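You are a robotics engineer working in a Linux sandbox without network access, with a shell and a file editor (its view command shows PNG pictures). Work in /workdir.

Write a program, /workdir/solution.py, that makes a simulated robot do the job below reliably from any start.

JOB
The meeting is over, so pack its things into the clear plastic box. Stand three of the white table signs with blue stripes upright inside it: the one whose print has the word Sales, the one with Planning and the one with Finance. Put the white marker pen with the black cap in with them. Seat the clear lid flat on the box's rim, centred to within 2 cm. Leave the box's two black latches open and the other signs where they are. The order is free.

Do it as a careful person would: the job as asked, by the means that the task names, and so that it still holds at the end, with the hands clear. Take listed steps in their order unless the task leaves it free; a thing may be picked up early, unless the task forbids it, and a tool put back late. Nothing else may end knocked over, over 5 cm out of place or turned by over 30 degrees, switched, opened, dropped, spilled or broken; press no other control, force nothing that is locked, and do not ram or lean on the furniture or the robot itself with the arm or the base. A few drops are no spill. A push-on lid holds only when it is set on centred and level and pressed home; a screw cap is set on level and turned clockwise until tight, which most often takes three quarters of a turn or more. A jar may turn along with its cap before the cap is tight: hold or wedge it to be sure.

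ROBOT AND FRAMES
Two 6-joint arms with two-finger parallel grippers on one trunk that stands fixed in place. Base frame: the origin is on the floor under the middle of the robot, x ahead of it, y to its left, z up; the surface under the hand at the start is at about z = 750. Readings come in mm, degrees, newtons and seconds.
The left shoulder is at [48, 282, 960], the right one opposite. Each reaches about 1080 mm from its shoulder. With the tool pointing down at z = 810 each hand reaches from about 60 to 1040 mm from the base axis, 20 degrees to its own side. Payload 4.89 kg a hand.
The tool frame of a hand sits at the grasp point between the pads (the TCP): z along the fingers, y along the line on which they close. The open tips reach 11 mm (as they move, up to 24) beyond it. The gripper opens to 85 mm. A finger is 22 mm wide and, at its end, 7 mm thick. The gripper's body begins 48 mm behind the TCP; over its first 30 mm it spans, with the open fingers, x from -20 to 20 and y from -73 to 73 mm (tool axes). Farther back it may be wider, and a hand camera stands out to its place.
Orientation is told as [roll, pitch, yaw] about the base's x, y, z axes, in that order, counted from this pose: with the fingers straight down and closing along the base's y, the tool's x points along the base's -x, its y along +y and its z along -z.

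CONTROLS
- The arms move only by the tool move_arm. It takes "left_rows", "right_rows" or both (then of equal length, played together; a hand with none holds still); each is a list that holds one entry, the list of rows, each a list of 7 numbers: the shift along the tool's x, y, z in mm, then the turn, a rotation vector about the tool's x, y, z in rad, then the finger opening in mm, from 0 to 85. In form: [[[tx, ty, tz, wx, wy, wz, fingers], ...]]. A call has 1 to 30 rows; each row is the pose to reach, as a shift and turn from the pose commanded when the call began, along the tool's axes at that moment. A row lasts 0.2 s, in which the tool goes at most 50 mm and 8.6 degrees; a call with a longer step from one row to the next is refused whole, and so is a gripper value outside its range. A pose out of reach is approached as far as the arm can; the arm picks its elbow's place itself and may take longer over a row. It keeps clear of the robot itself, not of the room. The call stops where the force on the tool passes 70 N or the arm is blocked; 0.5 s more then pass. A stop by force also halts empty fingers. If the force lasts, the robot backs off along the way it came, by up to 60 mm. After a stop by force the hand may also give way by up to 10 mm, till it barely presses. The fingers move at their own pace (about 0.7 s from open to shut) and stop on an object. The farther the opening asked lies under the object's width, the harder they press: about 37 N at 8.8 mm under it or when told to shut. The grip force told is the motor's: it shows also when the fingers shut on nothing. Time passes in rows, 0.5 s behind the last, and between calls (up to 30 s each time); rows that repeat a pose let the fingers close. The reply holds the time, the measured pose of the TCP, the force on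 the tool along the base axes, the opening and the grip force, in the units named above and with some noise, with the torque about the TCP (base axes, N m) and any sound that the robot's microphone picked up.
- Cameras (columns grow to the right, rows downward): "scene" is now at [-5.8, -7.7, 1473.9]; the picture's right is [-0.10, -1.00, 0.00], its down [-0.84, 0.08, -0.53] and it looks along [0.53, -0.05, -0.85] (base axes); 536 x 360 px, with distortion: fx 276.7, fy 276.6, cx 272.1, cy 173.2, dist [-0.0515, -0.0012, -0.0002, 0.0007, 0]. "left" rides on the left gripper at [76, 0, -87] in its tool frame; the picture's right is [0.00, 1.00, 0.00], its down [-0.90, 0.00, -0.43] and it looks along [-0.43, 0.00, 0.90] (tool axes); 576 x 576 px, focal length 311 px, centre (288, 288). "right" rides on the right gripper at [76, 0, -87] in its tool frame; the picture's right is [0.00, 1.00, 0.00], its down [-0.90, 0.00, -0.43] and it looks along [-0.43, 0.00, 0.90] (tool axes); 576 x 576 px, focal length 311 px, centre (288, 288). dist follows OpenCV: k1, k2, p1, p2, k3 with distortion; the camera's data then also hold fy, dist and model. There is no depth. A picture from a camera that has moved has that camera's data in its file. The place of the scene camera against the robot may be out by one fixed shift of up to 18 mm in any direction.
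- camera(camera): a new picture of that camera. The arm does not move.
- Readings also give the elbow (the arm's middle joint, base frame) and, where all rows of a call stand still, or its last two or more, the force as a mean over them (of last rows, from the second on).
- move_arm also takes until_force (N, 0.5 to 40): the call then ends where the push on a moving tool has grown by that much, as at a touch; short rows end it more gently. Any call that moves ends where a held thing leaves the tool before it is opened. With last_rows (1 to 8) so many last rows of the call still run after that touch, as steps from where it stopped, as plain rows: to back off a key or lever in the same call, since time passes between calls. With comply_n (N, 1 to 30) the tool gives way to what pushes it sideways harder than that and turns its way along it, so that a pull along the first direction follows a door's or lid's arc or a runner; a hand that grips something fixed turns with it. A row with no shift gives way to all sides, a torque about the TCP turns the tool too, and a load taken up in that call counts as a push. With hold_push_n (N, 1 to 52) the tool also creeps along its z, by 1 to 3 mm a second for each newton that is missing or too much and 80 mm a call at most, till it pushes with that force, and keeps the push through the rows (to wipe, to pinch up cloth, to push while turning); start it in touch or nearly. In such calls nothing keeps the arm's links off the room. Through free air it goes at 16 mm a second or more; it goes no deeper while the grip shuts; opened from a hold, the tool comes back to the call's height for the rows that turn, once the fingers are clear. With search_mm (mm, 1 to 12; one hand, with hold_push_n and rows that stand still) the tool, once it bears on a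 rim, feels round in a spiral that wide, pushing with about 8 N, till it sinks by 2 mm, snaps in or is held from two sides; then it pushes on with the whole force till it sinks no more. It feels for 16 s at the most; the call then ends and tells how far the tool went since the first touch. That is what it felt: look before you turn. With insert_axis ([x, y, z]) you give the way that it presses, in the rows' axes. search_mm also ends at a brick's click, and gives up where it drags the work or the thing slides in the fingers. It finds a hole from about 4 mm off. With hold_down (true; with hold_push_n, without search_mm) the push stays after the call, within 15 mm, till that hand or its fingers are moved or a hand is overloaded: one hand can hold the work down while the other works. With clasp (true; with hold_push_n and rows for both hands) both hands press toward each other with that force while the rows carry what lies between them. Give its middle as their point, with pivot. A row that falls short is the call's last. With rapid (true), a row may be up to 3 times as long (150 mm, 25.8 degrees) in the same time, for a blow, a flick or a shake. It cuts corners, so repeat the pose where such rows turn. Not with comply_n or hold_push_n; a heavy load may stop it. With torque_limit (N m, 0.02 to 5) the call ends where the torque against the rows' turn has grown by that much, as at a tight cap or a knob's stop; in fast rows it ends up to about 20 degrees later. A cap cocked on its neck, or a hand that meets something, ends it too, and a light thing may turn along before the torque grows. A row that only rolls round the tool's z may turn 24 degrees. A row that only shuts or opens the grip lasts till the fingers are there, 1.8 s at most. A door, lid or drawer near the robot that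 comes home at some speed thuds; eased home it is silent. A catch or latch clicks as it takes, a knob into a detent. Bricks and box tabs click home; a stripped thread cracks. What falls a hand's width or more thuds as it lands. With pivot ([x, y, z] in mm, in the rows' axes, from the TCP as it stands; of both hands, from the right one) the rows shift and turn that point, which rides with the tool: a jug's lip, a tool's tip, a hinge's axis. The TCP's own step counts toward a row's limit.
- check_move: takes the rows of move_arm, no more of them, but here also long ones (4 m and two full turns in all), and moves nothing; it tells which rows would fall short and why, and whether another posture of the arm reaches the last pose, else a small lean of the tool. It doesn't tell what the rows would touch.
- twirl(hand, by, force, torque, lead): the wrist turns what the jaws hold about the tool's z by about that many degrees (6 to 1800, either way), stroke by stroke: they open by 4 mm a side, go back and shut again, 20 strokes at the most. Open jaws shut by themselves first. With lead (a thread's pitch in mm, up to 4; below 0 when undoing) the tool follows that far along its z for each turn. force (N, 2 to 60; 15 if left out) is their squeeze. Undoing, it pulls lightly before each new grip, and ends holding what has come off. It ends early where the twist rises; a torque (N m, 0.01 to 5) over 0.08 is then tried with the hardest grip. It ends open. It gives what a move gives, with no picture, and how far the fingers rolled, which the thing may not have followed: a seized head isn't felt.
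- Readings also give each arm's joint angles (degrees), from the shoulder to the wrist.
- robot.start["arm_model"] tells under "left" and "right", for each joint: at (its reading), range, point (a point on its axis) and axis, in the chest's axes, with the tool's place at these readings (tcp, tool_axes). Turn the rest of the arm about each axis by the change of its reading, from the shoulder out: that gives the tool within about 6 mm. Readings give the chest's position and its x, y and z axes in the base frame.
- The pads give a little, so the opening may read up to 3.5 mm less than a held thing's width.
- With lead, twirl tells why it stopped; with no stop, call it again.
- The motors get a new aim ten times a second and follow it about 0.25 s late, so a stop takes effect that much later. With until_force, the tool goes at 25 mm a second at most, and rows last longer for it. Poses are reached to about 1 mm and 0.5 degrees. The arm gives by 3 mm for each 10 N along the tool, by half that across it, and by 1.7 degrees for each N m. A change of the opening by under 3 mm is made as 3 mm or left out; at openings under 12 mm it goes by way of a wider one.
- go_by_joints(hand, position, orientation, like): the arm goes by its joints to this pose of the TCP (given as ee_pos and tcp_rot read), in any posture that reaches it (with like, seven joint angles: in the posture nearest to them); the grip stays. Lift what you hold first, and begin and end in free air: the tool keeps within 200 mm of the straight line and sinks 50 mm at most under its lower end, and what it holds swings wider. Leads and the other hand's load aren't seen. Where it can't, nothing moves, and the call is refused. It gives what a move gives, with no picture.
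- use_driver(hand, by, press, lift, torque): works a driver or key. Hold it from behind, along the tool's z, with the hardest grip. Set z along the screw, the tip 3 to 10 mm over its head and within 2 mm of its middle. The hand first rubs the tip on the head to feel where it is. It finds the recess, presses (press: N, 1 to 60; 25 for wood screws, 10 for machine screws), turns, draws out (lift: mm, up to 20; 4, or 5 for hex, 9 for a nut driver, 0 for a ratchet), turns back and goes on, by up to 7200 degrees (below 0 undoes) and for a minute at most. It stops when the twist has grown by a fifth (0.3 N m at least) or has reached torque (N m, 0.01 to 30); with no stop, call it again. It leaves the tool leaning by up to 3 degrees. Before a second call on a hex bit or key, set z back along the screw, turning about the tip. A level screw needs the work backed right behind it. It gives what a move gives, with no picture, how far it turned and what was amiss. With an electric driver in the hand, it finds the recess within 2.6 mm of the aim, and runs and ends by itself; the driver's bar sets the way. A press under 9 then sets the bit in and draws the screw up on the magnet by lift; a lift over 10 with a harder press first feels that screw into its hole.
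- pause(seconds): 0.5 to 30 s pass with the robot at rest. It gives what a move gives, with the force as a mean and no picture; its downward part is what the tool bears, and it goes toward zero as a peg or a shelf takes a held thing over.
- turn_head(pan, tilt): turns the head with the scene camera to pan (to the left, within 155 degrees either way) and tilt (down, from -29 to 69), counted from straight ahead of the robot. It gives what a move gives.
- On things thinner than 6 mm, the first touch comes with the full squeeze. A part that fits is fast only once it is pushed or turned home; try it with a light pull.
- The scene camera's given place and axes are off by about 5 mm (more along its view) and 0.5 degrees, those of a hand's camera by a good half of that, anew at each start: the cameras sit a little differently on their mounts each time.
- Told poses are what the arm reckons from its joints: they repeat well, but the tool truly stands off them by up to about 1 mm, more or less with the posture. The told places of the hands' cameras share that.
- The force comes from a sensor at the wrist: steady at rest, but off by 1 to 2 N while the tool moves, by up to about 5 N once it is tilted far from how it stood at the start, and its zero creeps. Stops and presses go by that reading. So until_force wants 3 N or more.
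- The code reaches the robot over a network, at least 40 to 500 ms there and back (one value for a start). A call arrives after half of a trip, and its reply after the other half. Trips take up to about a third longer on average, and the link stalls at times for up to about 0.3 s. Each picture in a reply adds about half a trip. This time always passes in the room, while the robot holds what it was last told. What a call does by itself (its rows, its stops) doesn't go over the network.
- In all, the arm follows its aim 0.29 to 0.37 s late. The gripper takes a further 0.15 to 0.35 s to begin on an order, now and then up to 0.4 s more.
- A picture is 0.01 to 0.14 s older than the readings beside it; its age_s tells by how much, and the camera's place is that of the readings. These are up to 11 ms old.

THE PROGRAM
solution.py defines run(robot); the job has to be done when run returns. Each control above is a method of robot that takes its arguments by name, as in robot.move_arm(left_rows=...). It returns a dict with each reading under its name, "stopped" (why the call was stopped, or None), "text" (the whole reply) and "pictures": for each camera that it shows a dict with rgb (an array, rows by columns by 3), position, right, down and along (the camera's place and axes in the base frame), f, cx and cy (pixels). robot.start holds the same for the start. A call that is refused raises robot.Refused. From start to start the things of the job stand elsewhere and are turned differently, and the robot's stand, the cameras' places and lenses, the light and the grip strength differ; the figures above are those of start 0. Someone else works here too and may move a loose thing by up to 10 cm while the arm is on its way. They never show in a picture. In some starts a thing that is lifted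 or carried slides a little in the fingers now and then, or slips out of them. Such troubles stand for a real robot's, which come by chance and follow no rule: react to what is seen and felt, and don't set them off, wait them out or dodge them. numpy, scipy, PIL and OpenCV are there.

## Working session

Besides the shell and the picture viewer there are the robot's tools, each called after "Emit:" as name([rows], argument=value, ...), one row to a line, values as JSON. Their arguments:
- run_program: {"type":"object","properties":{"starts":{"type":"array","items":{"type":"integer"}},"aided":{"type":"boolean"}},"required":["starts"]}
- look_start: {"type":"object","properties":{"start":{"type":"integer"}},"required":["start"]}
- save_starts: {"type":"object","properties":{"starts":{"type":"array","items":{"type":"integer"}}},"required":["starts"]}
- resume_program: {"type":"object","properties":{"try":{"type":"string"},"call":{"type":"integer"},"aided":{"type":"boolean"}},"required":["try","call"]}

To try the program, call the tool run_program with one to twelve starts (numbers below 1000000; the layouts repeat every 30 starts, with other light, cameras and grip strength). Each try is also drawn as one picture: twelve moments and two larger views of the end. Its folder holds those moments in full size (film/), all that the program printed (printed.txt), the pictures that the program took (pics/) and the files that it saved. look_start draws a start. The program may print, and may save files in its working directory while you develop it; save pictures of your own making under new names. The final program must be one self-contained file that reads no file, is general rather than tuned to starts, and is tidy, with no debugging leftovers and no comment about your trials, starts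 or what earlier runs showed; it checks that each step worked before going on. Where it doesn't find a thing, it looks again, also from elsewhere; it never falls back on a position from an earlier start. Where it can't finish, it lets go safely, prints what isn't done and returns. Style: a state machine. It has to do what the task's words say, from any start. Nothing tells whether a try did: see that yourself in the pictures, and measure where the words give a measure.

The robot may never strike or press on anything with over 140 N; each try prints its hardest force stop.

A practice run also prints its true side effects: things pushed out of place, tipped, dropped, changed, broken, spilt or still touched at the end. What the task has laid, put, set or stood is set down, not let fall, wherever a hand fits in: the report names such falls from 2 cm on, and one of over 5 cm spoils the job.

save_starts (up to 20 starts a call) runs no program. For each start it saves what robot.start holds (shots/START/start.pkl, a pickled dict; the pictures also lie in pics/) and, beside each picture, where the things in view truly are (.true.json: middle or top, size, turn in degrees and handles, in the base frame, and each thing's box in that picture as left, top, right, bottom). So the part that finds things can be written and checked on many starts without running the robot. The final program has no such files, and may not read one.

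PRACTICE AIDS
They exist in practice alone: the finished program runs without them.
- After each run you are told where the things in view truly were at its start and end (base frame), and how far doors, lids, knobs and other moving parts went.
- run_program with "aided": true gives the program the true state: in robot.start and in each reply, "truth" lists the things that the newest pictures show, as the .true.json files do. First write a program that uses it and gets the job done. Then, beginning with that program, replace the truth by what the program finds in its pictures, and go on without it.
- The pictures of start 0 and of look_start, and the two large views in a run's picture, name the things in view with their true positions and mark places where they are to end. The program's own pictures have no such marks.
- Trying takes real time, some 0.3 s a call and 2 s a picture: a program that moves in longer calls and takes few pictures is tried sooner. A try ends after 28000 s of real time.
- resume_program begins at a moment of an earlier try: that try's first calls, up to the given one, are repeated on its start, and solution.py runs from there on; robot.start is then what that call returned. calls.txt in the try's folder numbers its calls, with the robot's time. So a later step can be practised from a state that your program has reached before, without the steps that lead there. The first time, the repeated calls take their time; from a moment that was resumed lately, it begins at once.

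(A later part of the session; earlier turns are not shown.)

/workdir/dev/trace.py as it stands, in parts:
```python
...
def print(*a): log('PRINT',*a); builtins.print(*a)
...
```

Emit:
run_program(starts=[119,120,121,122,123,124,125,126,142,147,177,207])

```text
start 119: the program ran to its end; ended at 472 s after 217 calls; force stops 0; side effects: none; picture: runs/049_start119/film.png
truly, at the start (base frame, mm): table sign middle [811.0, -280.0, 804.0], turned -67.0 degrees; storage box top [619.0, 171.0, 754.0], turned -89.0 degrees; table sign middle [507.0, -608.0, 804.0], turned -54.0 degrees; table sign middle [359.0, 183.0, 804.0], turned 60.0 degrees; marker pen middle [558.0, 480.0, 759.0], turned -90.0 degrees; clear box lid middle [498.0, -316.0, 758.0], turned 8.0 degrees; rim of the clear storage box top [619.0, 171.0, 881.0], turned -89.0 degrees; left latch of the clear box middle [617.0, 379.0, 860.0], turned to 158.0 degrees (shut 0.0, open 158.0); clear storage box middle [619.0, 171.0, 822.0], turned -89.0 degrees; right latch of the clear box middle [621.0, -37.0, 860.0], turned to 158.0 degrees (shut 0.0, open 158.0); earbud case lid middle [845.0, -512.0, 937.0], turned to -0.0 degrees (shut 0.0, open 100.0); earbud case middle [845.0, -512.0, 916.0], turned -70.0 degrees
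truly, at the end (base frame, mm): table sign middle [611.0, 192.0, 808.0], turned -89.0 degrees; storage box top [611.0, 172.0, 754.0], turned -90.0 degrees; table sign middle [547.0, 209.0, 808.0], turned -90.0 degrees; table sign middle [674.0, 206.0, 808.0], turned 90.0 degrees; marker pen middle [602.0, 63.0, 764.0], turned -89.0 degrees; clear box lid middle [612.0, 172.0, 889.0], turned 90.0 degrees; rim of the clear storage box top [611.0, 172.0, 881.0], turned -90.0 degrees; left latch of the clear box middle [610.0, 380.0, 860.0], turned to 158.0 degrees (shut 0.0, open 158.0)
truly, parts that move: left latch of the clear box turns from 0 (shut) to 158 (open) degrees: 158 at the start, 158 to 158 on the way, 158 at the end; right latch of the clear box turns from 0 (shut) to 158 (open) degrees: 158 at the start, 158 to 158 on the way, 158 at the end; earbud case lid turns from 0 (shut) to 100 (open) degrees: -0 at the start, -0 to -0 on the way, -0 at the end; canister flap turns from 0 (shut) to 130 (open) degrees: -0 at the start, -0 to -0 on the way, -0 at the end; right cable flap turns from 0 (shut) to 100 (open) degrees: -0 at the start, -0 to -0 on the way, -0 at the end; drawer key turns from 0 (shut) to 90 (open) degrees: 90 at the start, 90 to 90 on the way, 90 at the end; right pedestal top drawer slides from 0 (shut) to 360 (open) mm: 0 at the start, 0 to 0 on the way, 0 at the end
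All is packed and the lid is seated.

start 120: the program ran to its end; ended at 592 s after 250 calls; force stops 0; side effects: none; picture: runs/049_start120/film.png
truly, at the start (base frame, mm): table sign middle [823.0, -175.0, 804.0], turned 85.0 degrees; storage box top [665.0, 264.0, 754.0], turned -93.0 degrees; table sign middle [562.0, -517.0, 804.0], turned 40.0 degrees; table sign middle [386.0, 32.0, 804.0], turned 167.0 degrees; marker pen middle [558.0, 530.0, 759.0], turned -90.0 degrees; clear box lid middle [530.0, -210.0, 758.0], turned 8.0 degrees; rim of the clear storage box top [665.0, 264.0, 881.0], turned -93.0 degrees; clear storage box middle [665.0, 264.0, 822.0], turned -93.0 degrees; left latch of the clear box middle [677.0, 472.0, 860.0], turned to 158.0 degrees (shut 0.0, open 158.0); right latch of the clear box middle [653.0, 56.0, 860.0], turned to 158.0 degrees (shut 0.0, open 158.0)
truly, at the end (base frame, mm): table sign middle [724.0, 295.0, 808.0], turned 86.0 degrees; storage box top [658.0, 265.0, 754.0], turned -94.0 degrees; table sign middle [595.0, 303.0, 808.0], turned 87.0 degrees; table sign middle [660.0, 300.0, 808.0], turned -94.0 degrees; marker pen middle [642.0, 174.0, 764.0], turned -94.0 degrees; clear box lid middle [659.0, 265.0, 889.0], turned 87.0 degrees; rim of the clear storage box top [658.0, 265.0, 881.0], turned -94.0 degrees; left latch of the clear box middle [671.0, 472.0, 860.0], turned to 158.0 degrees (shut 0.0, open 158.0)
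truly, parts that move: left latch of the clear box turns from 0 (shut) to 158 (open) degrees: 158 at the start, 158 to 158 on the way, 158 at the end; right latch of the clear box turns from 0 (shut) to 158 (open) degrees: 158 at the start, 158 to 158 on the way, 158 at the end; earbud case lid turns from 0 (shut) to 100 (open) degrees: -0 at the start, -0 to -0 on the way, -0 at the end; canister flap turns from 0 (shut) to 130 (open) degrees: -0 at the start, -0 to -0 on the way, -0 at the end; right cable flap turns from 0 (shut) to 100 (open) degrees: -0 at the start, -0 to -0 on the way, -0 at the end; right pedestal top drawer slides from 0 (shut) to 360 (open) mm: 0 at the start, 0 to 0 on the way, 0 at the end; drawer key turns from 0 (shut) to 90 (open) degrees: 90 at the start, 90 to 90 on the way, 90 at the end
Setback in TAKE: the lid slipped out of the fingers
All is packed and the lid is seated.

start 121: the program ran to its end; ended at 500 s after 259 calls; force stops 0; side effects: none; picture: runs/049_start121/film.png
truly, at the start (base frame, mm): table sign middle [799.0, -302.0, 804.0], turned -78.0 degrees; storage box top [607.0, 217.0, 754.0], turned 78.0 degrees; table sign middle [446.0, -672.0, 804.0], turned 142.0 degrees; table sign middle [303.0, 143.0, 804.0], turned 118.0 degrees; marker pen middle [508.0, 480.0, 759.0], turned -90.0 degrees; clear box lid middle [522.0, -382.0, 758.0], turned 8.0 degrees; rim of the clear storage box top [607.0, 217.0, 881.0], turned 78.0 degrees; left latch of the clear box middle [565.0, 13.0, 860.0], turned to 158.0 degrees (shut 0.0, open 158.0); clear storage box middle [607.0, 217.0, 822.0], turned 78.0 degrees; right latch of the clear box middle [649.0, 421.0, 860.0], turned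 to 158.0 degrees (shut 0.0, open 158.0); power bank middle [846.0, -441.0, 917.0], turned -133.0 degrees
truly, at the end (base frame, mm): table sign middle [595.0, 183.0, 808.0], turned 79.0 degrees; storage box top [602.0, 219.0, 754.0], turned 78.0 degrees; table sign middle [532.0, 201.0, 808.0], turned 79.0 degrees; table sign middle [660.0, 193.0, 808.0], turned 78.0 degrees; marker pen middle [612.0, 332.0, 764.0], turned -103.0 degrees; clear box lid middle [604.0, 218.0, 889.0], turned 78.0 degrees; rim of the clear storage box top [602.0, 219.0, 881.0], turned 78.0 degrees; right latch of the clear box middle [644.0, 422.0, 860.0], turned to 158.0 degrees (shut 0.0, open 158.0)
truly, parts that move: left latch of the clear box turns from 0 (shut) to 158 (open) degrees: 158 at the start, 158 to 158 on the way, 158 at the end; right latch of the clear box turns from 0 (shut) to 158 (open) degrees: 158 at the start, 158 to 158 on the way, 158 at the end; earbud case lid turns from 0 (shut) to 100 (open) degrees: -0 at the start, -0 to -0 on the way, -0 at the end; canister flap turns from 0 (shut) to 130 (open) degrees: -0 at the start, -0 to -0 on the way, -0 at the end; right cable flap turns from 0 (shut) to 100 (open) degrees: -0 at the start, -0 to -0 on the way, -0 at the end; drawer key turns from 0 (shut) to 90 (open) degrees: 90 at the start, 90 to 90 on the way, 90 at the end; right pedestal top drawer slides from 0 (shut) to 360 (open) mm: 0 at the start, 0 to 0 on the way, 0 at the end
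Setback in SET_DOWN: the lid slipped out of the fingers
All is packed and the lid is seated.

start 122: the program ran to its end; ended at 443 s after 220 calls; force stops 0; side effects: none; picture: runs/049_start122/film.png
truly, at the start (base frame, mm): table sign middle [793.0, -499.0, 804.0], turned -102.0 degrees; storage box top [609.0, 238.0, 754.0], turned -89.0 degrees; table sign middle [537.0, -593.0, 804.0], turned 141.0 degrees; table sign middle [356.0, 124.0, 804.0], turned -99.0 degrees; marker pen middle [558.0, 480.0, 759.0], turned -90.0 degrees; clear box lid middle [514.0, -241.0, 758.0], turned 8.0 degrees; rim of the clear storage box top [609.0, 238.0, 881.0], turned -89.0 degrees; right latch of the clear box middle [614.0, 30.0, 860.0], turned to 158.0 degrees (shut 0.0, open 158.0); clear storage box middle [609.0, 238.0, 822.0], turned -89.0 degrees
truly, at the end (base frame, mm): table sign middle [600.0, 273.0, 808.0], turned -89.0 degrees; storage box top [602.0, 238.0, 754.0], turned -89.0 degrees; table sign middle [664.0, 276.0, 808.0], turned 91.0 degrees; table sign middle [537.0, 272.0, 808.0], turned -89.0 degrees; marker pen middle [593.0, 147.0, 764.0], turned -89.0 degrees; clear box lid middle [604.0, 239.0, 889.0], turned 91.0 degrees; rim of the clear storage box top [602.0, 238.0, 881.0], turned -89.0 degrees; left latch of the clear box middle [598.0, 446.0, 860.0], turned to 158.0 degrees (shut 0.0, open 158.0)
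truly, parts that move: right latch of the clear box turns from 0 (shut) to 158 (open) degrees: 158 at the start, 158 to 158 on the way, 158 at the end; left latch of the clear box turns from 0 (shut) to 158 (open) degrees: 158 at the start, 158 to 158 on the way, 158 at the end; earbud case lid turns from 0 (shut) to 100 (open) degrees: -0 at the start, -0 to -0 on the way, -0 at the end; canister flap turns from 0 (shut) to 130 (open) degrees: -0 at the start, -0 to -0 on the way, -0 at the end; drawer key turns from 0 (shut) to 90 (open) degrees: 90 at the start, 90 to 90 on the way, 90 at the end; right cable flap turns from 0 (shut) to 100 (open) degrees: -0 at the start, -0 to -0 on the way, -0 at the end; power bank button slides from 0 (shut) to 1 (open) mm: -0 at the start, -0 to -0 on the way, -0 at the end; right pedestal top drawer slides from 0 (shut) to 360 (open) mm: 0 at the start, 0 to 0 on the way, 0 at the end
All is packed and the lid is seated.

start 123: the program ran to its end; ended at 510 s after 247 calls; force stops 0; side effects: none; picture: runs/049_start123/film.png
truly, at the start (base frame, mm): table sign middle [734.0, -251.0, 804.0], turned -78.0 degrees; storage box top [594.0, 249.0, 754.0], turned -87.0 degrees; table sign middle [441.0, -571.0, 804.0], turned -26.0 degrees; table sign middle [307.0, 420.0, 804.0], turned -94.0 degrees; marker pen middle [458.0, 530.0, 759.0], turned -90.0 degrees; clear box lid middle [413.0, -182.0, 758.0], turned 8.0 degrees; rim of the clear storage box top [594.0, 249.0, 881.0], turned -87.0 degrees; clear storage box middle [594.0, 249.0, 822.0], turned -87.0 degrees; left latch of the clear box middle [583.0, 457.0, 860.0], turned to 158.0 degrees (shut 0.0, open 158.0); right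 latch of the clear box middle [605.0, 41.0, 860.0], turned to 158.0 degrees (shut 0.0, open 158.0)
truly, at the end (base frame, mm): table sign middle [586.0, 285.0, 808.0], turned -88.0 degrees; storage box top [587.0, 250.0, 754.0], turned -87.0 degrees; table sign middle [522.0, 283.0, 808.0], turned 93.0 degrees; table sign middle [651.0, 287.0, 808.0], turned -88.0 degrees; marker pen middle [582.0, 158.0, 764.0], turned -87.0 degrees; clear box lid middle [589.0, 250.0, 889.0], turned 93.0 degrees; rim of the clear storage box top [587.0, 250.0, 881.0], turned -87.0 degrees; left latch of the clear box middle [577.0, 457.0, 860.0], turned to 158.0 degrees (shut 0.0, open 158.0); earbud case lid middle [746.0, -461.0, 937.0], turned to -0.0 degrees (shut 0.0, open 100.0); earbud case middle [746.0, -461.0, 916.0], turned -70.0 degrees; table sign middle [600.0, 700.0, 804.0], turned -76.0 degrees
truly, parts that move: left latch of the clear box turns from 0 (shut) to 158 (open) degrees: 158 at the start, 158 to 158 on the way, 158 at the end; right latch of the clear box turns from 0 (shut) to 158 (open) degrees: 158 at the start, 158 to 158 on the way, 158 at the end; earbud case lid turns from 0 (shut) to 100 (open) degrees: -0 at the start, -0 to -0 on the way, -0 at the end; canister flap turns from 0 (shut) to 130 (open) degrees: -0 at the start, -0 to -0 on the way, -0 at the end; right cable flap turns from 0 (shut) to 100 (open) degrees: -0 at the start, -0 to -0 on the way, -0 at the end; right pedestal top drawer slides from 0 (shut) to 360 (open) mm: 0 at the start, 0 to 0 on the way, 0 at the end
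Setback in TAKE: the lid slipped out of the fingers
All is packed and the lid is seated.

start 124: the program ran to its end; ended at 483 s after 246 calls; force stops 0; side effects: none; picture: runs/049_start124/film.png
truly, at the start (base frame, mm): table sign middle [689.0, -299.0, 804.0], turned -97.0 degrees; storage box top [537.0, 161.0, 754.0], turned 109.0 degrees; table sign middle [482.0, -612.0, 804.0], turned -136.0 degrees; table sign middle [261.0, 202.0, 804.0], turned 77.0 degrees; marker pen middle [458.0, 430.0, 759.0], turned -90.0 degrees; clear box lid middle [402.0, -275.0, 758.0], turned 8.0 degrees; rim of the clear storage box top [537.0, 161.0, 881.0], turned 109.0 degrees; left latch of the clear box middle [604.0, -36.0, 860.0], turned to 158.0 degrees (shut 0.0, open 158.0); right latch of the clear box middle [470.0, 358.0, 860.0], turned to 158.0 degrees (shut 0.0, open 158.0); clear storage box middle [537.0, 161.0, 822.0], turned 109.0 degrees; power bank middle [796.0, -491.0, 917.0], turned -133.0 degrees; earbud case lid middle [745.0, -562.0, 937.0], turned to -0.0 degrees (shut 0.0, open 100.0)
truly, at the end (base frame, mm): table sign middle [518.0, 190.0, 808.0], turned -72.0 degrees; storage box top [530.0, 158.0, 754.0], turned 109.0 degrees; table sign middle [579.0, 213.0, 808.0], turned -71.0 degrees; table sign middle [459.0, 172.0, 808.0], turned 109.0 degrees; marker pen middle [555.0, 55.0, 764.0], turned -71.0 degrees; clear box lid middle [532.0, 159.0, 889.0], turned 109.0 degrees; rim of the clear storage box top [530.0, 158.0, 881.0], turned 109.0 degrees; right latch of the clear box middle [464.0, 355.0, 860.0], turned to 158.0 degrees (shut 0.0, open 158.0); earbud case lid middle [745.0, -562.0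, 937.0], turned to -0.0 degrees (shut 0.0, open 100.0); table sign middle [600.0, 600.0, 804.0], turned -76.0 degrees; earbud case middle [745.0, -562.0, 916.0], turned -70.0 degrees
truly, parts that move: left latch of the clear box turns from 0 (shut) to 158 (open) degrees: 158 at the start, 158 to 158 on the way, 158 at the end; right latch of the clear box turns from 0 (shut) to 158 (open) degrees: 158 at the start, 158 to 158 on the way, 158 at the end; earbud case lid turns from 0 (shut) to 100 (open) degrees: -0 at the start, -0 to -0 on the way, -0 at the end; canister flap turns from 0 (shut) to 130 (open) degrees: -0 at the start, -0 to -0 on the way, -0 at the end; right cable flap turns from 0 (shut) to 100 (open) degrees: -0 at the start, -0 to -0 on the way, -0 at the end; right pedestal top drawer slides from 0 (shut) to 360 (open) mm: 0 at the start, 0 to 0 on the way, 0 at the end
Setback in CARRY: the Planning slipped out of the fingers
All is packed and the lid is seated.

start 125: the program ran to its end; ended at 420 s after 219 calls; force stops 0; side effects: none; picture: runs/049_start125/film.png
truly, at the start (base frame, mm): table sign middle [689.0, -400.0, 804.0], turned -88.0 degrees; storage box top [519.0, 171.0, 754.0], turned -89.0 degrees; table sign middle [522.0, -560.0, 804.0], turned 161.0 degrees; table sign middle [260.0, 169.0, 804.0], turned -71.0 degrees; marker pen middle [458.0, 480.0, 759.0], turned -90.0 degrees; clear box lid middle [415.0, -245.0, 758.0], turned 8.0 degrees; rim of the clear storage box top [519.0, 171.0, 881.0], turned -89.0 degrees; left latch of the clear box middle [517.0, 379.0, 860.0], turned to 158.0 degrees (shut 0.0, open 158.0); clear storage box middle [519.0, 171.0, 822.0],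 turned -89.0 degrees; right latch of the clear box middle [521.0, -37.0, 860.0], turned to 158.0 degrees (shut 0.0, open 158.0); earbud case lid middle [745.0, -512.0, 937.0], turned to -0.0 degrees (shut 0.0, open 100.0); power bank middle [796.0, -441.0, 917.0], turned -133.0 degrees; canister flap middle [856.0, -491.0, 1032.0], turned to -0.0 degrees (shut 0.0, open 130.0); earbud case middle [745.0, -512.0, 916.0], turned -70.0 degrees; yellow canister lid middle [855.0, -492.0, 1020.0], turned -123.0 degrees
truly, at the end (base frame, mm): table sign middle [512.0, 206.0, 808.0], turned -90.0 degrees; storage box top [512.0, 172.0, 754.0], turned -90.0 degrees; table sign middle [577.0, 203.0, 808.0], turned -90.0 degrees; table sign middle [449.0, 207.0, 808.0], turned -90.0 degrees; marker pen middle [503.0, 61.0, 764.0], turned -90.0 degrees; clear box lid middle [513.0, 174.0, 889.0], turned -90.0 degrees; rim of the clear storage box top [512.0, 172.0, 881.0], turned -90.0 degrees; left latch of the clear box middle [511.0, 380.0, 860.0], turned to 158.0 degrees (shut 0.0, open 158.0); earbud case lid middle [745.0, -512.0, 937.0], turned to -0.0 degrees (shut 0.0, open 100.0); earbud case middle [745.0, -512.0, 916.0], turned -70.0 degrees; table sign middle [600.0, 650.0, 804.0], turned -76.0 degrees
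truly, parts that move: left latch of the clear box turns from 0 (shut) to 158 (open) degrees: 158 at the start, 158 to 158 on the way, 158 at the end; right latch of the clear box turns from 0 (shut) to 158 (open) degrees: 158 at the start, 158 to 158 on the way, 158 at the end; earbud case lid turns from 0 (shut) to 100 (open) degrees: -0 at the start, -0 to -0 on the way, -0 at the end; canister flap turns from 0 (shut) to 130 (open) degrees: -0 at the start, -0 to -0 on the way, -0 at the end; right cable flap turns from 0 (shut) to 100 (open) degrees: -0 at the start, -0 to -0 on the way, -0 at the end; right pedestal top drawer slides from 0 (shut) to 360 (open) mm: 0 at the start, 0 to 0 on the way, 0 at the end
All is packed and the lid is seated.

start 126: the program ran to its end; ended at 470 s after 215 calls; force stops 0; side effects: none; picture: runs/049_start126/film.png
truly, at the start (base frame, mm): table sign middle [776.0, -338.0, 804.0], turned -108.0 degrees; storage box top [628.0, 130.0, 754.0], turned -96.0 degrees; table sign middle [330.0, -632.0, 804.0], turned 142.0 degrees; table sign middle [335.0, 204.0, 804.0], turned 170.0 degrees; marker pen middle [508.0, 430.0, 759.0], turned -90.0 degrees; clear box lid middle [480.0, -310.0, 758.0], turned 8.0 degrees; rim of the clear storage box top [628.0, 130.0, 881.0], turned -96.0 degrees; right latch of the clear box middle [606.0, -77.0, 860.0], turned to 158.0 degrees (shut 0.0, open 158.0); left latch of the clear box middle [651.0, 337.0, 860.0], turned to 158.0 degrees (shut 0.0, open 158.0); clear storage box middle [628.0, 130.0, 822.0], turned -96.0 degrees
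truly, at the end (base frame, mm): table sign middle [623.0, 165.0, 808.0], turned -97.0 degrees; storage box top [620.0, 131.0, 754.0], turned -96.0 degrees; table sign middle [561.0, 171.0, 808.0], turned -97.0 degrees; table sign middle [687.0, 156.0, 808.0], turned 83.0 degrees; marker pen middle [597.0, 16.0, 764.0], turned 84.0 degrees; clear box lid middle [622.0, 131.0, 889.0], turned 84.0 degrees; rim of the clear storage box top [620.0, 131.0, 881.0], turned -96.0 degrees; left latch of the clear box middle [644.0, 337.0, 860.0], turned to 158.0 degrees (shut 0.0, open 158.0); table sign middle [650.0, 600.0, 804.0], turned -76.0 degrees; earbud case lid middle [795.0, -562.0, 937.0], turned to -0.0 degrees (shut 0.0, open 100.0)
truly, parts that move: right latch of the clear box turns from 0 (shut) to 158 (open) degrees: 158 at the start, 158 to 158 on the way, 158 at the end; left latch of the clear box turns from 0 (shut) to 158 (open) degrees: 158 at the start, 158 to 158 on the way, 158 at the end; earbud case lid turns from 0 (shut) to 100 (open) degrees: -0 at the start, -0 to -0 on the way, -0 at the end; canister flap turns from 0 (shut) to 130 (open) degrees: -0 at the start, -0 to -0 on the way, -0 at the end; right cable flap turns from 0 (shut) to 100 (open) degrees: -0 at the start, -0 to -0 on the way, -0 at the end; right pedestal top drawer slides from 0 (shut) to 360 (open) mm: 0 at the start, 0 to 0 on the way, 0 at the end; drawer key turns from 0 (shut) to 90 (open) degrees: 90 at the start, 90 to 90 on the way, 90 at the end
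All is packed and the lid is seated.

start 142: the program ran to its end; ended at 516 s after 245 calls; force stops 0; side effects: none; picture: runs/049_start142/film.png
truly, at the start (base frame, mm): table sign middle [741.0, -247.0, 804.0], turned -101.0 degrees; storage box top [652.0, 120.0, 754.0], turned -99.0 degrees; table sign middle [474.0, -672.0, 804.0], turned -1.0 degrees; table sign middle [429.0, 181.0, 804.0], turned 91.0 degrees; marker pen middle [508.0, 480.0, 759.0], turned -90.0 degrees; clear box lid middle [461.0, -405.0, 758.0], turned 8.0 degrees; rim of the clear storage box top [652.0, 120.0, 881.0], turned -99.0 degrees; right latch of the clear box middle [620.0, -86.0, 860.0], turned to 158.0 degrees (shut 0.0, open 158.0); clear storage box middle [652.0, 120.0, 822.0], turned -99.0 degrees; left latch of the clear box middle [684.0, 325.0, 860.0], turned to 158.0 degrees (shut 0.0, open 158.0)
truly, at the end (base frame, mm): table sign middle [650.0, 156.0, 808.0], turned -99.0 degrees; storage box top [644.0, 122.0, 754.0], turned -99.0 degrees; table sign middle [587.0, 167.0, 808.0], turned 81.0 degrees; table sign middle [714.0, 146.0, 808.0], turned 81.0 degrees; marker pen middle [617.0, 15.0, 764.0], turned -99.0 degrees; clear box lid middle [646.0, 121.0, 889.0], turned 81.0 degrees; rim of the clear storage box top [644.0, 122.0, 881.0], turned -99.0 degrees
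truly, parts that move: right latch of the clear box turns from 0 (shut) to 158 (open) degrees: 158 at the start, 158 to 158 on the way, 158 at the end; left latch of the clear box turns from 0 (shut) to 158 (open) degrees: 158 at the start, 158 to 158 on the way, 158 at the end; earbud case lid turns from 0 (shut) to 100 (open) degrees: -0 at the start, -0 to -0 on the way, -0 at the end; canister flap turns from 0 (shut) to 130 (open) degrees: -0 at the start, -0 to -0 on the way, -0 at the end; right cable flap turns from 0 (shut) to 100 (open) degrees: -0 at the start, -0 to -0 on the way, -0 at the end; right pedestal top drawer slides from 0 (shut) to 360 (open) mm: 0 at the start, 0 to 0 on the way, 0 at the end; drawer key turns from 0 (shut) to 90 (open) degrees: 90 at the start, 90 to 90 on the way, 90 at the end
Setback in TAKE: the lid slipped out of the fingers
All is packed and the lid is seated.

start 147: the program ran to its end; ended at 435 s after 216 calls; force stops 0; side effects: none; picture: runs/049_start147/film.png
truly, at the start (base frame, mm): table sign middle [724.0, -183.0, 804.0], turned 92.0 degrees; storage box top [648.0, 250.0, 754.0], turned 78.0 degrees; table sign middle [288.0, -524.0, 804.0], turned -98.0 degrees; table sign middle [324.0, 290.0, 804.0], turned 72.0 degrees; marker pen middle [508.0, 530.0, 759.0], turned -90.0 degrees; clear box lid middle [457.0, -225.0, 758.0], turned 8.0 degrees; rim of the clear storage box top [648.0, 250.0, 881.0], turned 78.0 degrees; right latch of the clear box middle [693.0, 453.0, 860.0], turned to 158.0 degrees (shut 0.0, open 158.0); left latch of the clear box middle [603.0, 47.0, 860.0], turned to 158.0 degrees (shut 0.0, open 158.0); clear storage box middle [648.0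, 250.0, 822.0], turned 78.0 degrees; black marker pen cap middle [561.0, 530.0, 760.0], turned -90.0 degrees
truly, at the end (base frame, mm): table sign middle [648.0, 272.0, 808.0], turned 77.0 degrees; storage box top [642.0, 252.0, 754.0], turned 77.0 degrees; table sign middle [588.0, 302.0, 808.0], turned -103.0 degrees; table sign middle [713.0, 272.0, 808.0], turned 77.0 degrees; marker pen middle [608.0, 149.0, 764.0], turned -103.0 degrees; clear box lid middle [643.0, 252.0, 889.0], turned 77.0 degrees; rim of the clear storage box top [642.0, 252.0, 881.0], turned 77.0 degrees; right latch of the clear box middle [688.0, 455.0, 860.0], turned to 158.0 degrees (shut 0.0, open 158.0)
truly, parts that move: right latch of the clear box turns from 0 (shut) to 158 (open) degrees: 158 at the start, 158 to 158 on the way, 158 at the end; left latch of the clear box turns from 0 (shut) to 158 (open) degrees: 158 at the start, 158 to 158 on the way, 158 at the end; earbud case lid turns from 0 (shut) to 100 (open) degrees: -0 at the start, -0 to -0 on the way, -0 at the end; canister flap turns from 0 (shut) to 130 (open) degrees: -0 at the start, -0 to -0 on the way, -0 at the end; right cable flap turns from 0 (shut) to 100 (open) degrees: -0 at the start, -0 to -0 on the way, -0 at the end; drawer key turns from 0 (shut) to 90 (open) degrees: 90 at the start, 90 to 90 on the way, 90 at the end; right pedestal top drawer slides from 0 (shut) to 360 (open) mm: 0 at the start, 0 to 0 on the way, 0 at the end
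All is packed and the lid is seated.

start 177: the program ran to its end; ended at 758 s after 391 calls; force stops 0; side effects: none; picture: runs/049_start177/film.png
truly, at the start (base frame, mm): table sign middle [724.0, -183.0, 804.0], turned 92.0 degrees; storage box top [648.0, 250.0, 754.0], turned 78.0 degrees; table sign middle [288.0, -524.0, 804.0], turned -98.0 degrees; table sign middle [324.0, 290.0, 804.0], turned 72.0 degrees; marker pen middle [508.0, 530.0, 759.0], turned -90.0 degrees; clear box lid middle [457.0, -225.0, 758.0], turned 8.0 degrees; rim of the clear storage box top [648.0, 250.0, 881.0], turned 78.0 degrees; right latch of the clear box middle [693.0, 453.0, 860.0], turned to 158.0 degrees (shut 0.0, open 158.0); clear storage box middle [648.0, 250.0, 822.0], turned 78.0 degrees; left latch of the clear box middle [603.0, 47.0, 860.0], turned to 158.0 degrees (shut 0.0, open 158.0); black marker pen cap middle [561.0, 530.0, 760.0], turned -90.0 degrees; earbud case lid middle [796.0, -461.0, 937.0], turned to -0.0 degrees (shut 0.0, open 100.0); power bank middle [846.0, -391.0, 917.0], turned -133.0 degrees
truly, at the end (base frame, mm): table sign middle [648.0, 269.0, 808.0], turned 77.0 degrees; storage box top [643.0, 251.0, 754.0], turned 77.0 degrees; table sign middle [589.0, 297.0, 808.0], turned -103.0 degrees; table sign middle [714.0, 270.0, 808.0], turned 77.0 degrees; marker pen middle [607.0, 138.0, 764.0], turned 77.0 degrees; clear box lid middle [643.0, 253.0, 889.0], turned 78.0 degrees; rim of the clear storage box top [643.0, 251.0, 881.0], turned 77.0 degrees; right latch of the clear box middle [688.0, 454.0, 860.0], turned to 158.0 degrees (shut 0.0, open 158.0)
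truly, parts that move: right latch of the clear box turns from 0 (shut) to 158 (open) degrees: 158 at the start, 158 to 158 on the way, 158 at the end; left latch of the clear box turns from 0 (shut) to 158 (open) degrees: 158 at the start, 158 to 158 on the way, 158 at the end; earbud case lid turns from 0 (shut) to 100 (open) degrees: -0 at the start, -0 to -0 on the way, -0 at the end; canister flap turns from 0 (shut) to 130 (open) degrees: -0 at the start, -0 to -0 on the way, -0 at the end; right cable flap turns from 0 (shut) to 100 (open) degrees: -0 at the start, -0 to -0 on the way, -0 at the end; drawer key turns from 0 (shut) to 90 (open) degrees: 90 at the start, 90 to 90 on the way, 90 at the end; right pedestal top drawer slides from 0 (shut) to 360 (open) mm: 0 at the start, 0 to 0 on the way, 0 at the end
Setback in TAKE: the Finance slipped out of the fingers
Setback in TAKE: the Finance slipped out of the fingers
Setback in TAKE: the Finance slipped out of the fingers
Setback in TAKE: the Finance slipped out of the fingers
All is packed and the lid is seated.

start 207: the program ran to its end; ended at 454 s after 216 calls; force stops 0; side effects: none; picture: runs/049_start207/film.png
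truly, at the start (base frame, mm): table sign middle [724.0, -183.0, 804.0], turned 92.0 degrees; storage box top [648.0, 250.0, 754.0], turned 78.0 degrees; table sign middle [288.0, -524.0, 804.0], turned -98.0 degrees; table sign middle [324.0, 290.0, 804.0], turned 72.0 degrees; marker pen middle [508.0, 530.0, 759.0], turned -90.0 degrees; clear box lid middle [457.0, -225.0, 758.0], turned 8.0 degrees; rim of the clear storage box top [648.0, 250.0, 881.0], turned 78.0 degrees; left latch of the clear box middle [603.0, 47.0, 860.0], turned to 158.0 degrees (shut 0.0, open 158.0); clear storage box middle [648.0, 250.0, 822.0], turned 78.0 degrees; right latch of the clear box middle [693.0, 453.0, 860.0], turned to 158.0 degrees (shut 0.0, open 158.0)
truly, at the end (base frame, mm): table sign middle [646.0, 272.0, 808.0], turned 77.0 degrees; storage box top [641.0, 252.0, 754.0], turned 77.0 degrees; table sign middle [586.0, 299.0, 808.0], turned -103.0 degrees; table sign middle [711.0, 272.0, 808.0], turned 78.0 degrees; marker pen middle [607.0, 148.0, 764.0], turned -102.0 degrees; clear box lid middle [642.0, 252.0, 889.0], turned 77.0 degrees; rim of the clear storage box top [641.0, 252.0, 881.0], turned 77.0 degrees; right latch of the clear box middle [687.0, 455.0, 860.0], turned to 158.0 degrees (shut 0.0, open 158.0)
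truly, parts that move: left latch of the clear box turns from 0 (shut) to 158 (open) degrees: 158 at the start, 158 to 158 on the way, 158 at the end; right latch of the clear box turns from 0 (shut) to 158 (open) degrees: 158 at the start, 158 to 158 on the way, 158 at the end; earbud case lid turns from 0 (shut) to 100 (open) degrees: -0 at the start, -0 to -0 on the way, -0 at the end; canister flap turns from 0 (shut) to 130 (open) degrees: -0 at the start, -0 to -0 on the way, -0 at the end; right cable flap turns from 0 (shut) to 100 (open) degrees: -0 at the start, -0 to -0 on the way, -0 at the end; drawer key turns from 0 (shut) to 90 (open) degrees: 90 at the start, 90 to 90 on the way, 90 at the end; right pedestal top drawer slides from 0 (shut) to 360 (open) mm: 0 at the start, 0 to 0 on the way, 0 at the end
All is packed and the lid is seated.
```

View /workdir/runs/049_start177/film.png

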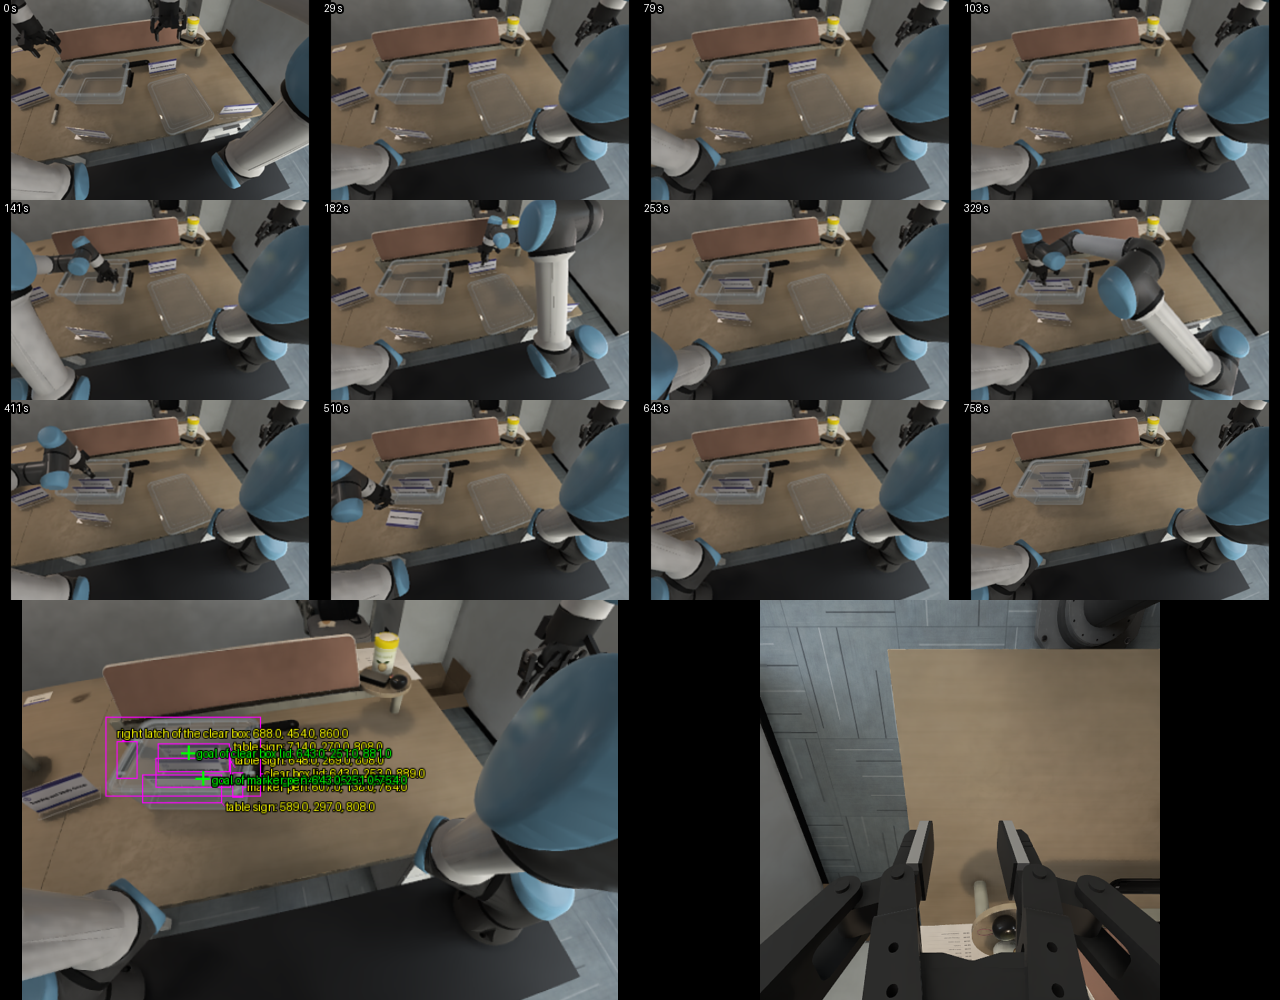

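```bash
cd /workdir && ls runs/049_start177/film && python - <<'E'
import cv2,glob,numpy as np
ims=[]
for n in [119,120,121,122,123,124,125,126,142,147,177,207]:
    f=sorted(glob.glob(f'runs/049_start{n}/film/*.png'))
    f=[x for x in f if 'end' not in x and 'large' not in x]
    im=cv2.imread(f[-1]); h,w=im.shape[:2]
    im=cv2.resize(im[:int(h*.75),:int(w*.85)],(480,285),interpolation=cv2.INTER_CUBIC)
    cv2.putText(im,str(n),(5,20),0,.7,(0,255,255),2); ims.append(im)
cv2.imwrite('/tmp/ends049.png',np.vstack([np.hstack(ims[i:i+3]) for i in range(0,12,3)]))
print(f[-3:])
E
```

```text
00_0s.png
01_29s.png
02_79s.png
03_103s.png
04_141s.png
05_182s.png
06_253s.png
07_329s.png
08_411s.png
09_510s.png
10_643s.png
11_758s.png
['runs/049_start207/film/09_312s.png', 'runs/049_start207/film/10_393s.png', 'runs/049_start207/film/11_454s.png']
```

View /tmp/ends049.png

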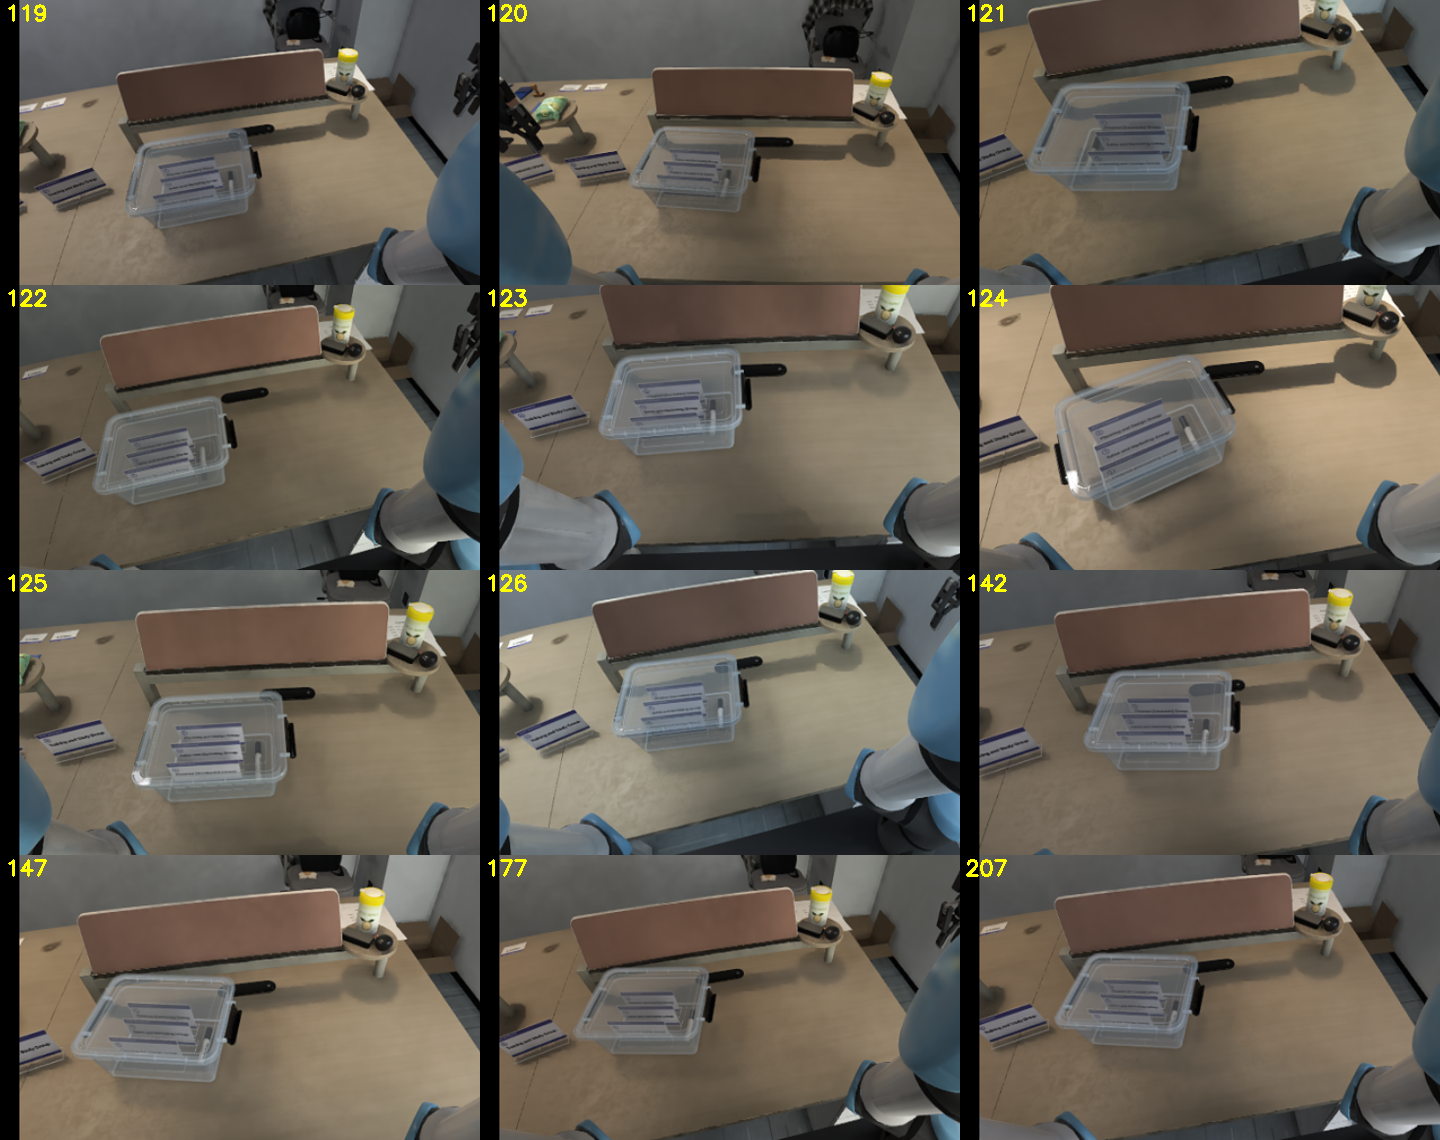

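```bash
cd /workdir && md5sum solution.py /tmp/final_b.py runs/049_start207/solution.py && grep -nE "open\(|pickle|truth|np\.load|imread|imwrite|start [0-9]|TODO|debug" solution.py; grep -n "print(" solution.py; python -m pyflakes solution.py 2>&1 | head
```

```text
29a208f8e7f5c35e7ac050cbe42f9de5  solution.py
29a208f8e7f5c35e7ac050cbe42f9de5  /tmp/final_b.py
29a208f8e7f5c35e7ac050cbe42f9de5  runs/049_start207/solution.py
1445:                print(f"Setback in {state.name}: {setback}")
1449:        print("Not done: " + "; ".join(left) + "." if left else "All is packed and the lid is seated.")
python3.13: No module named pyflakes
```

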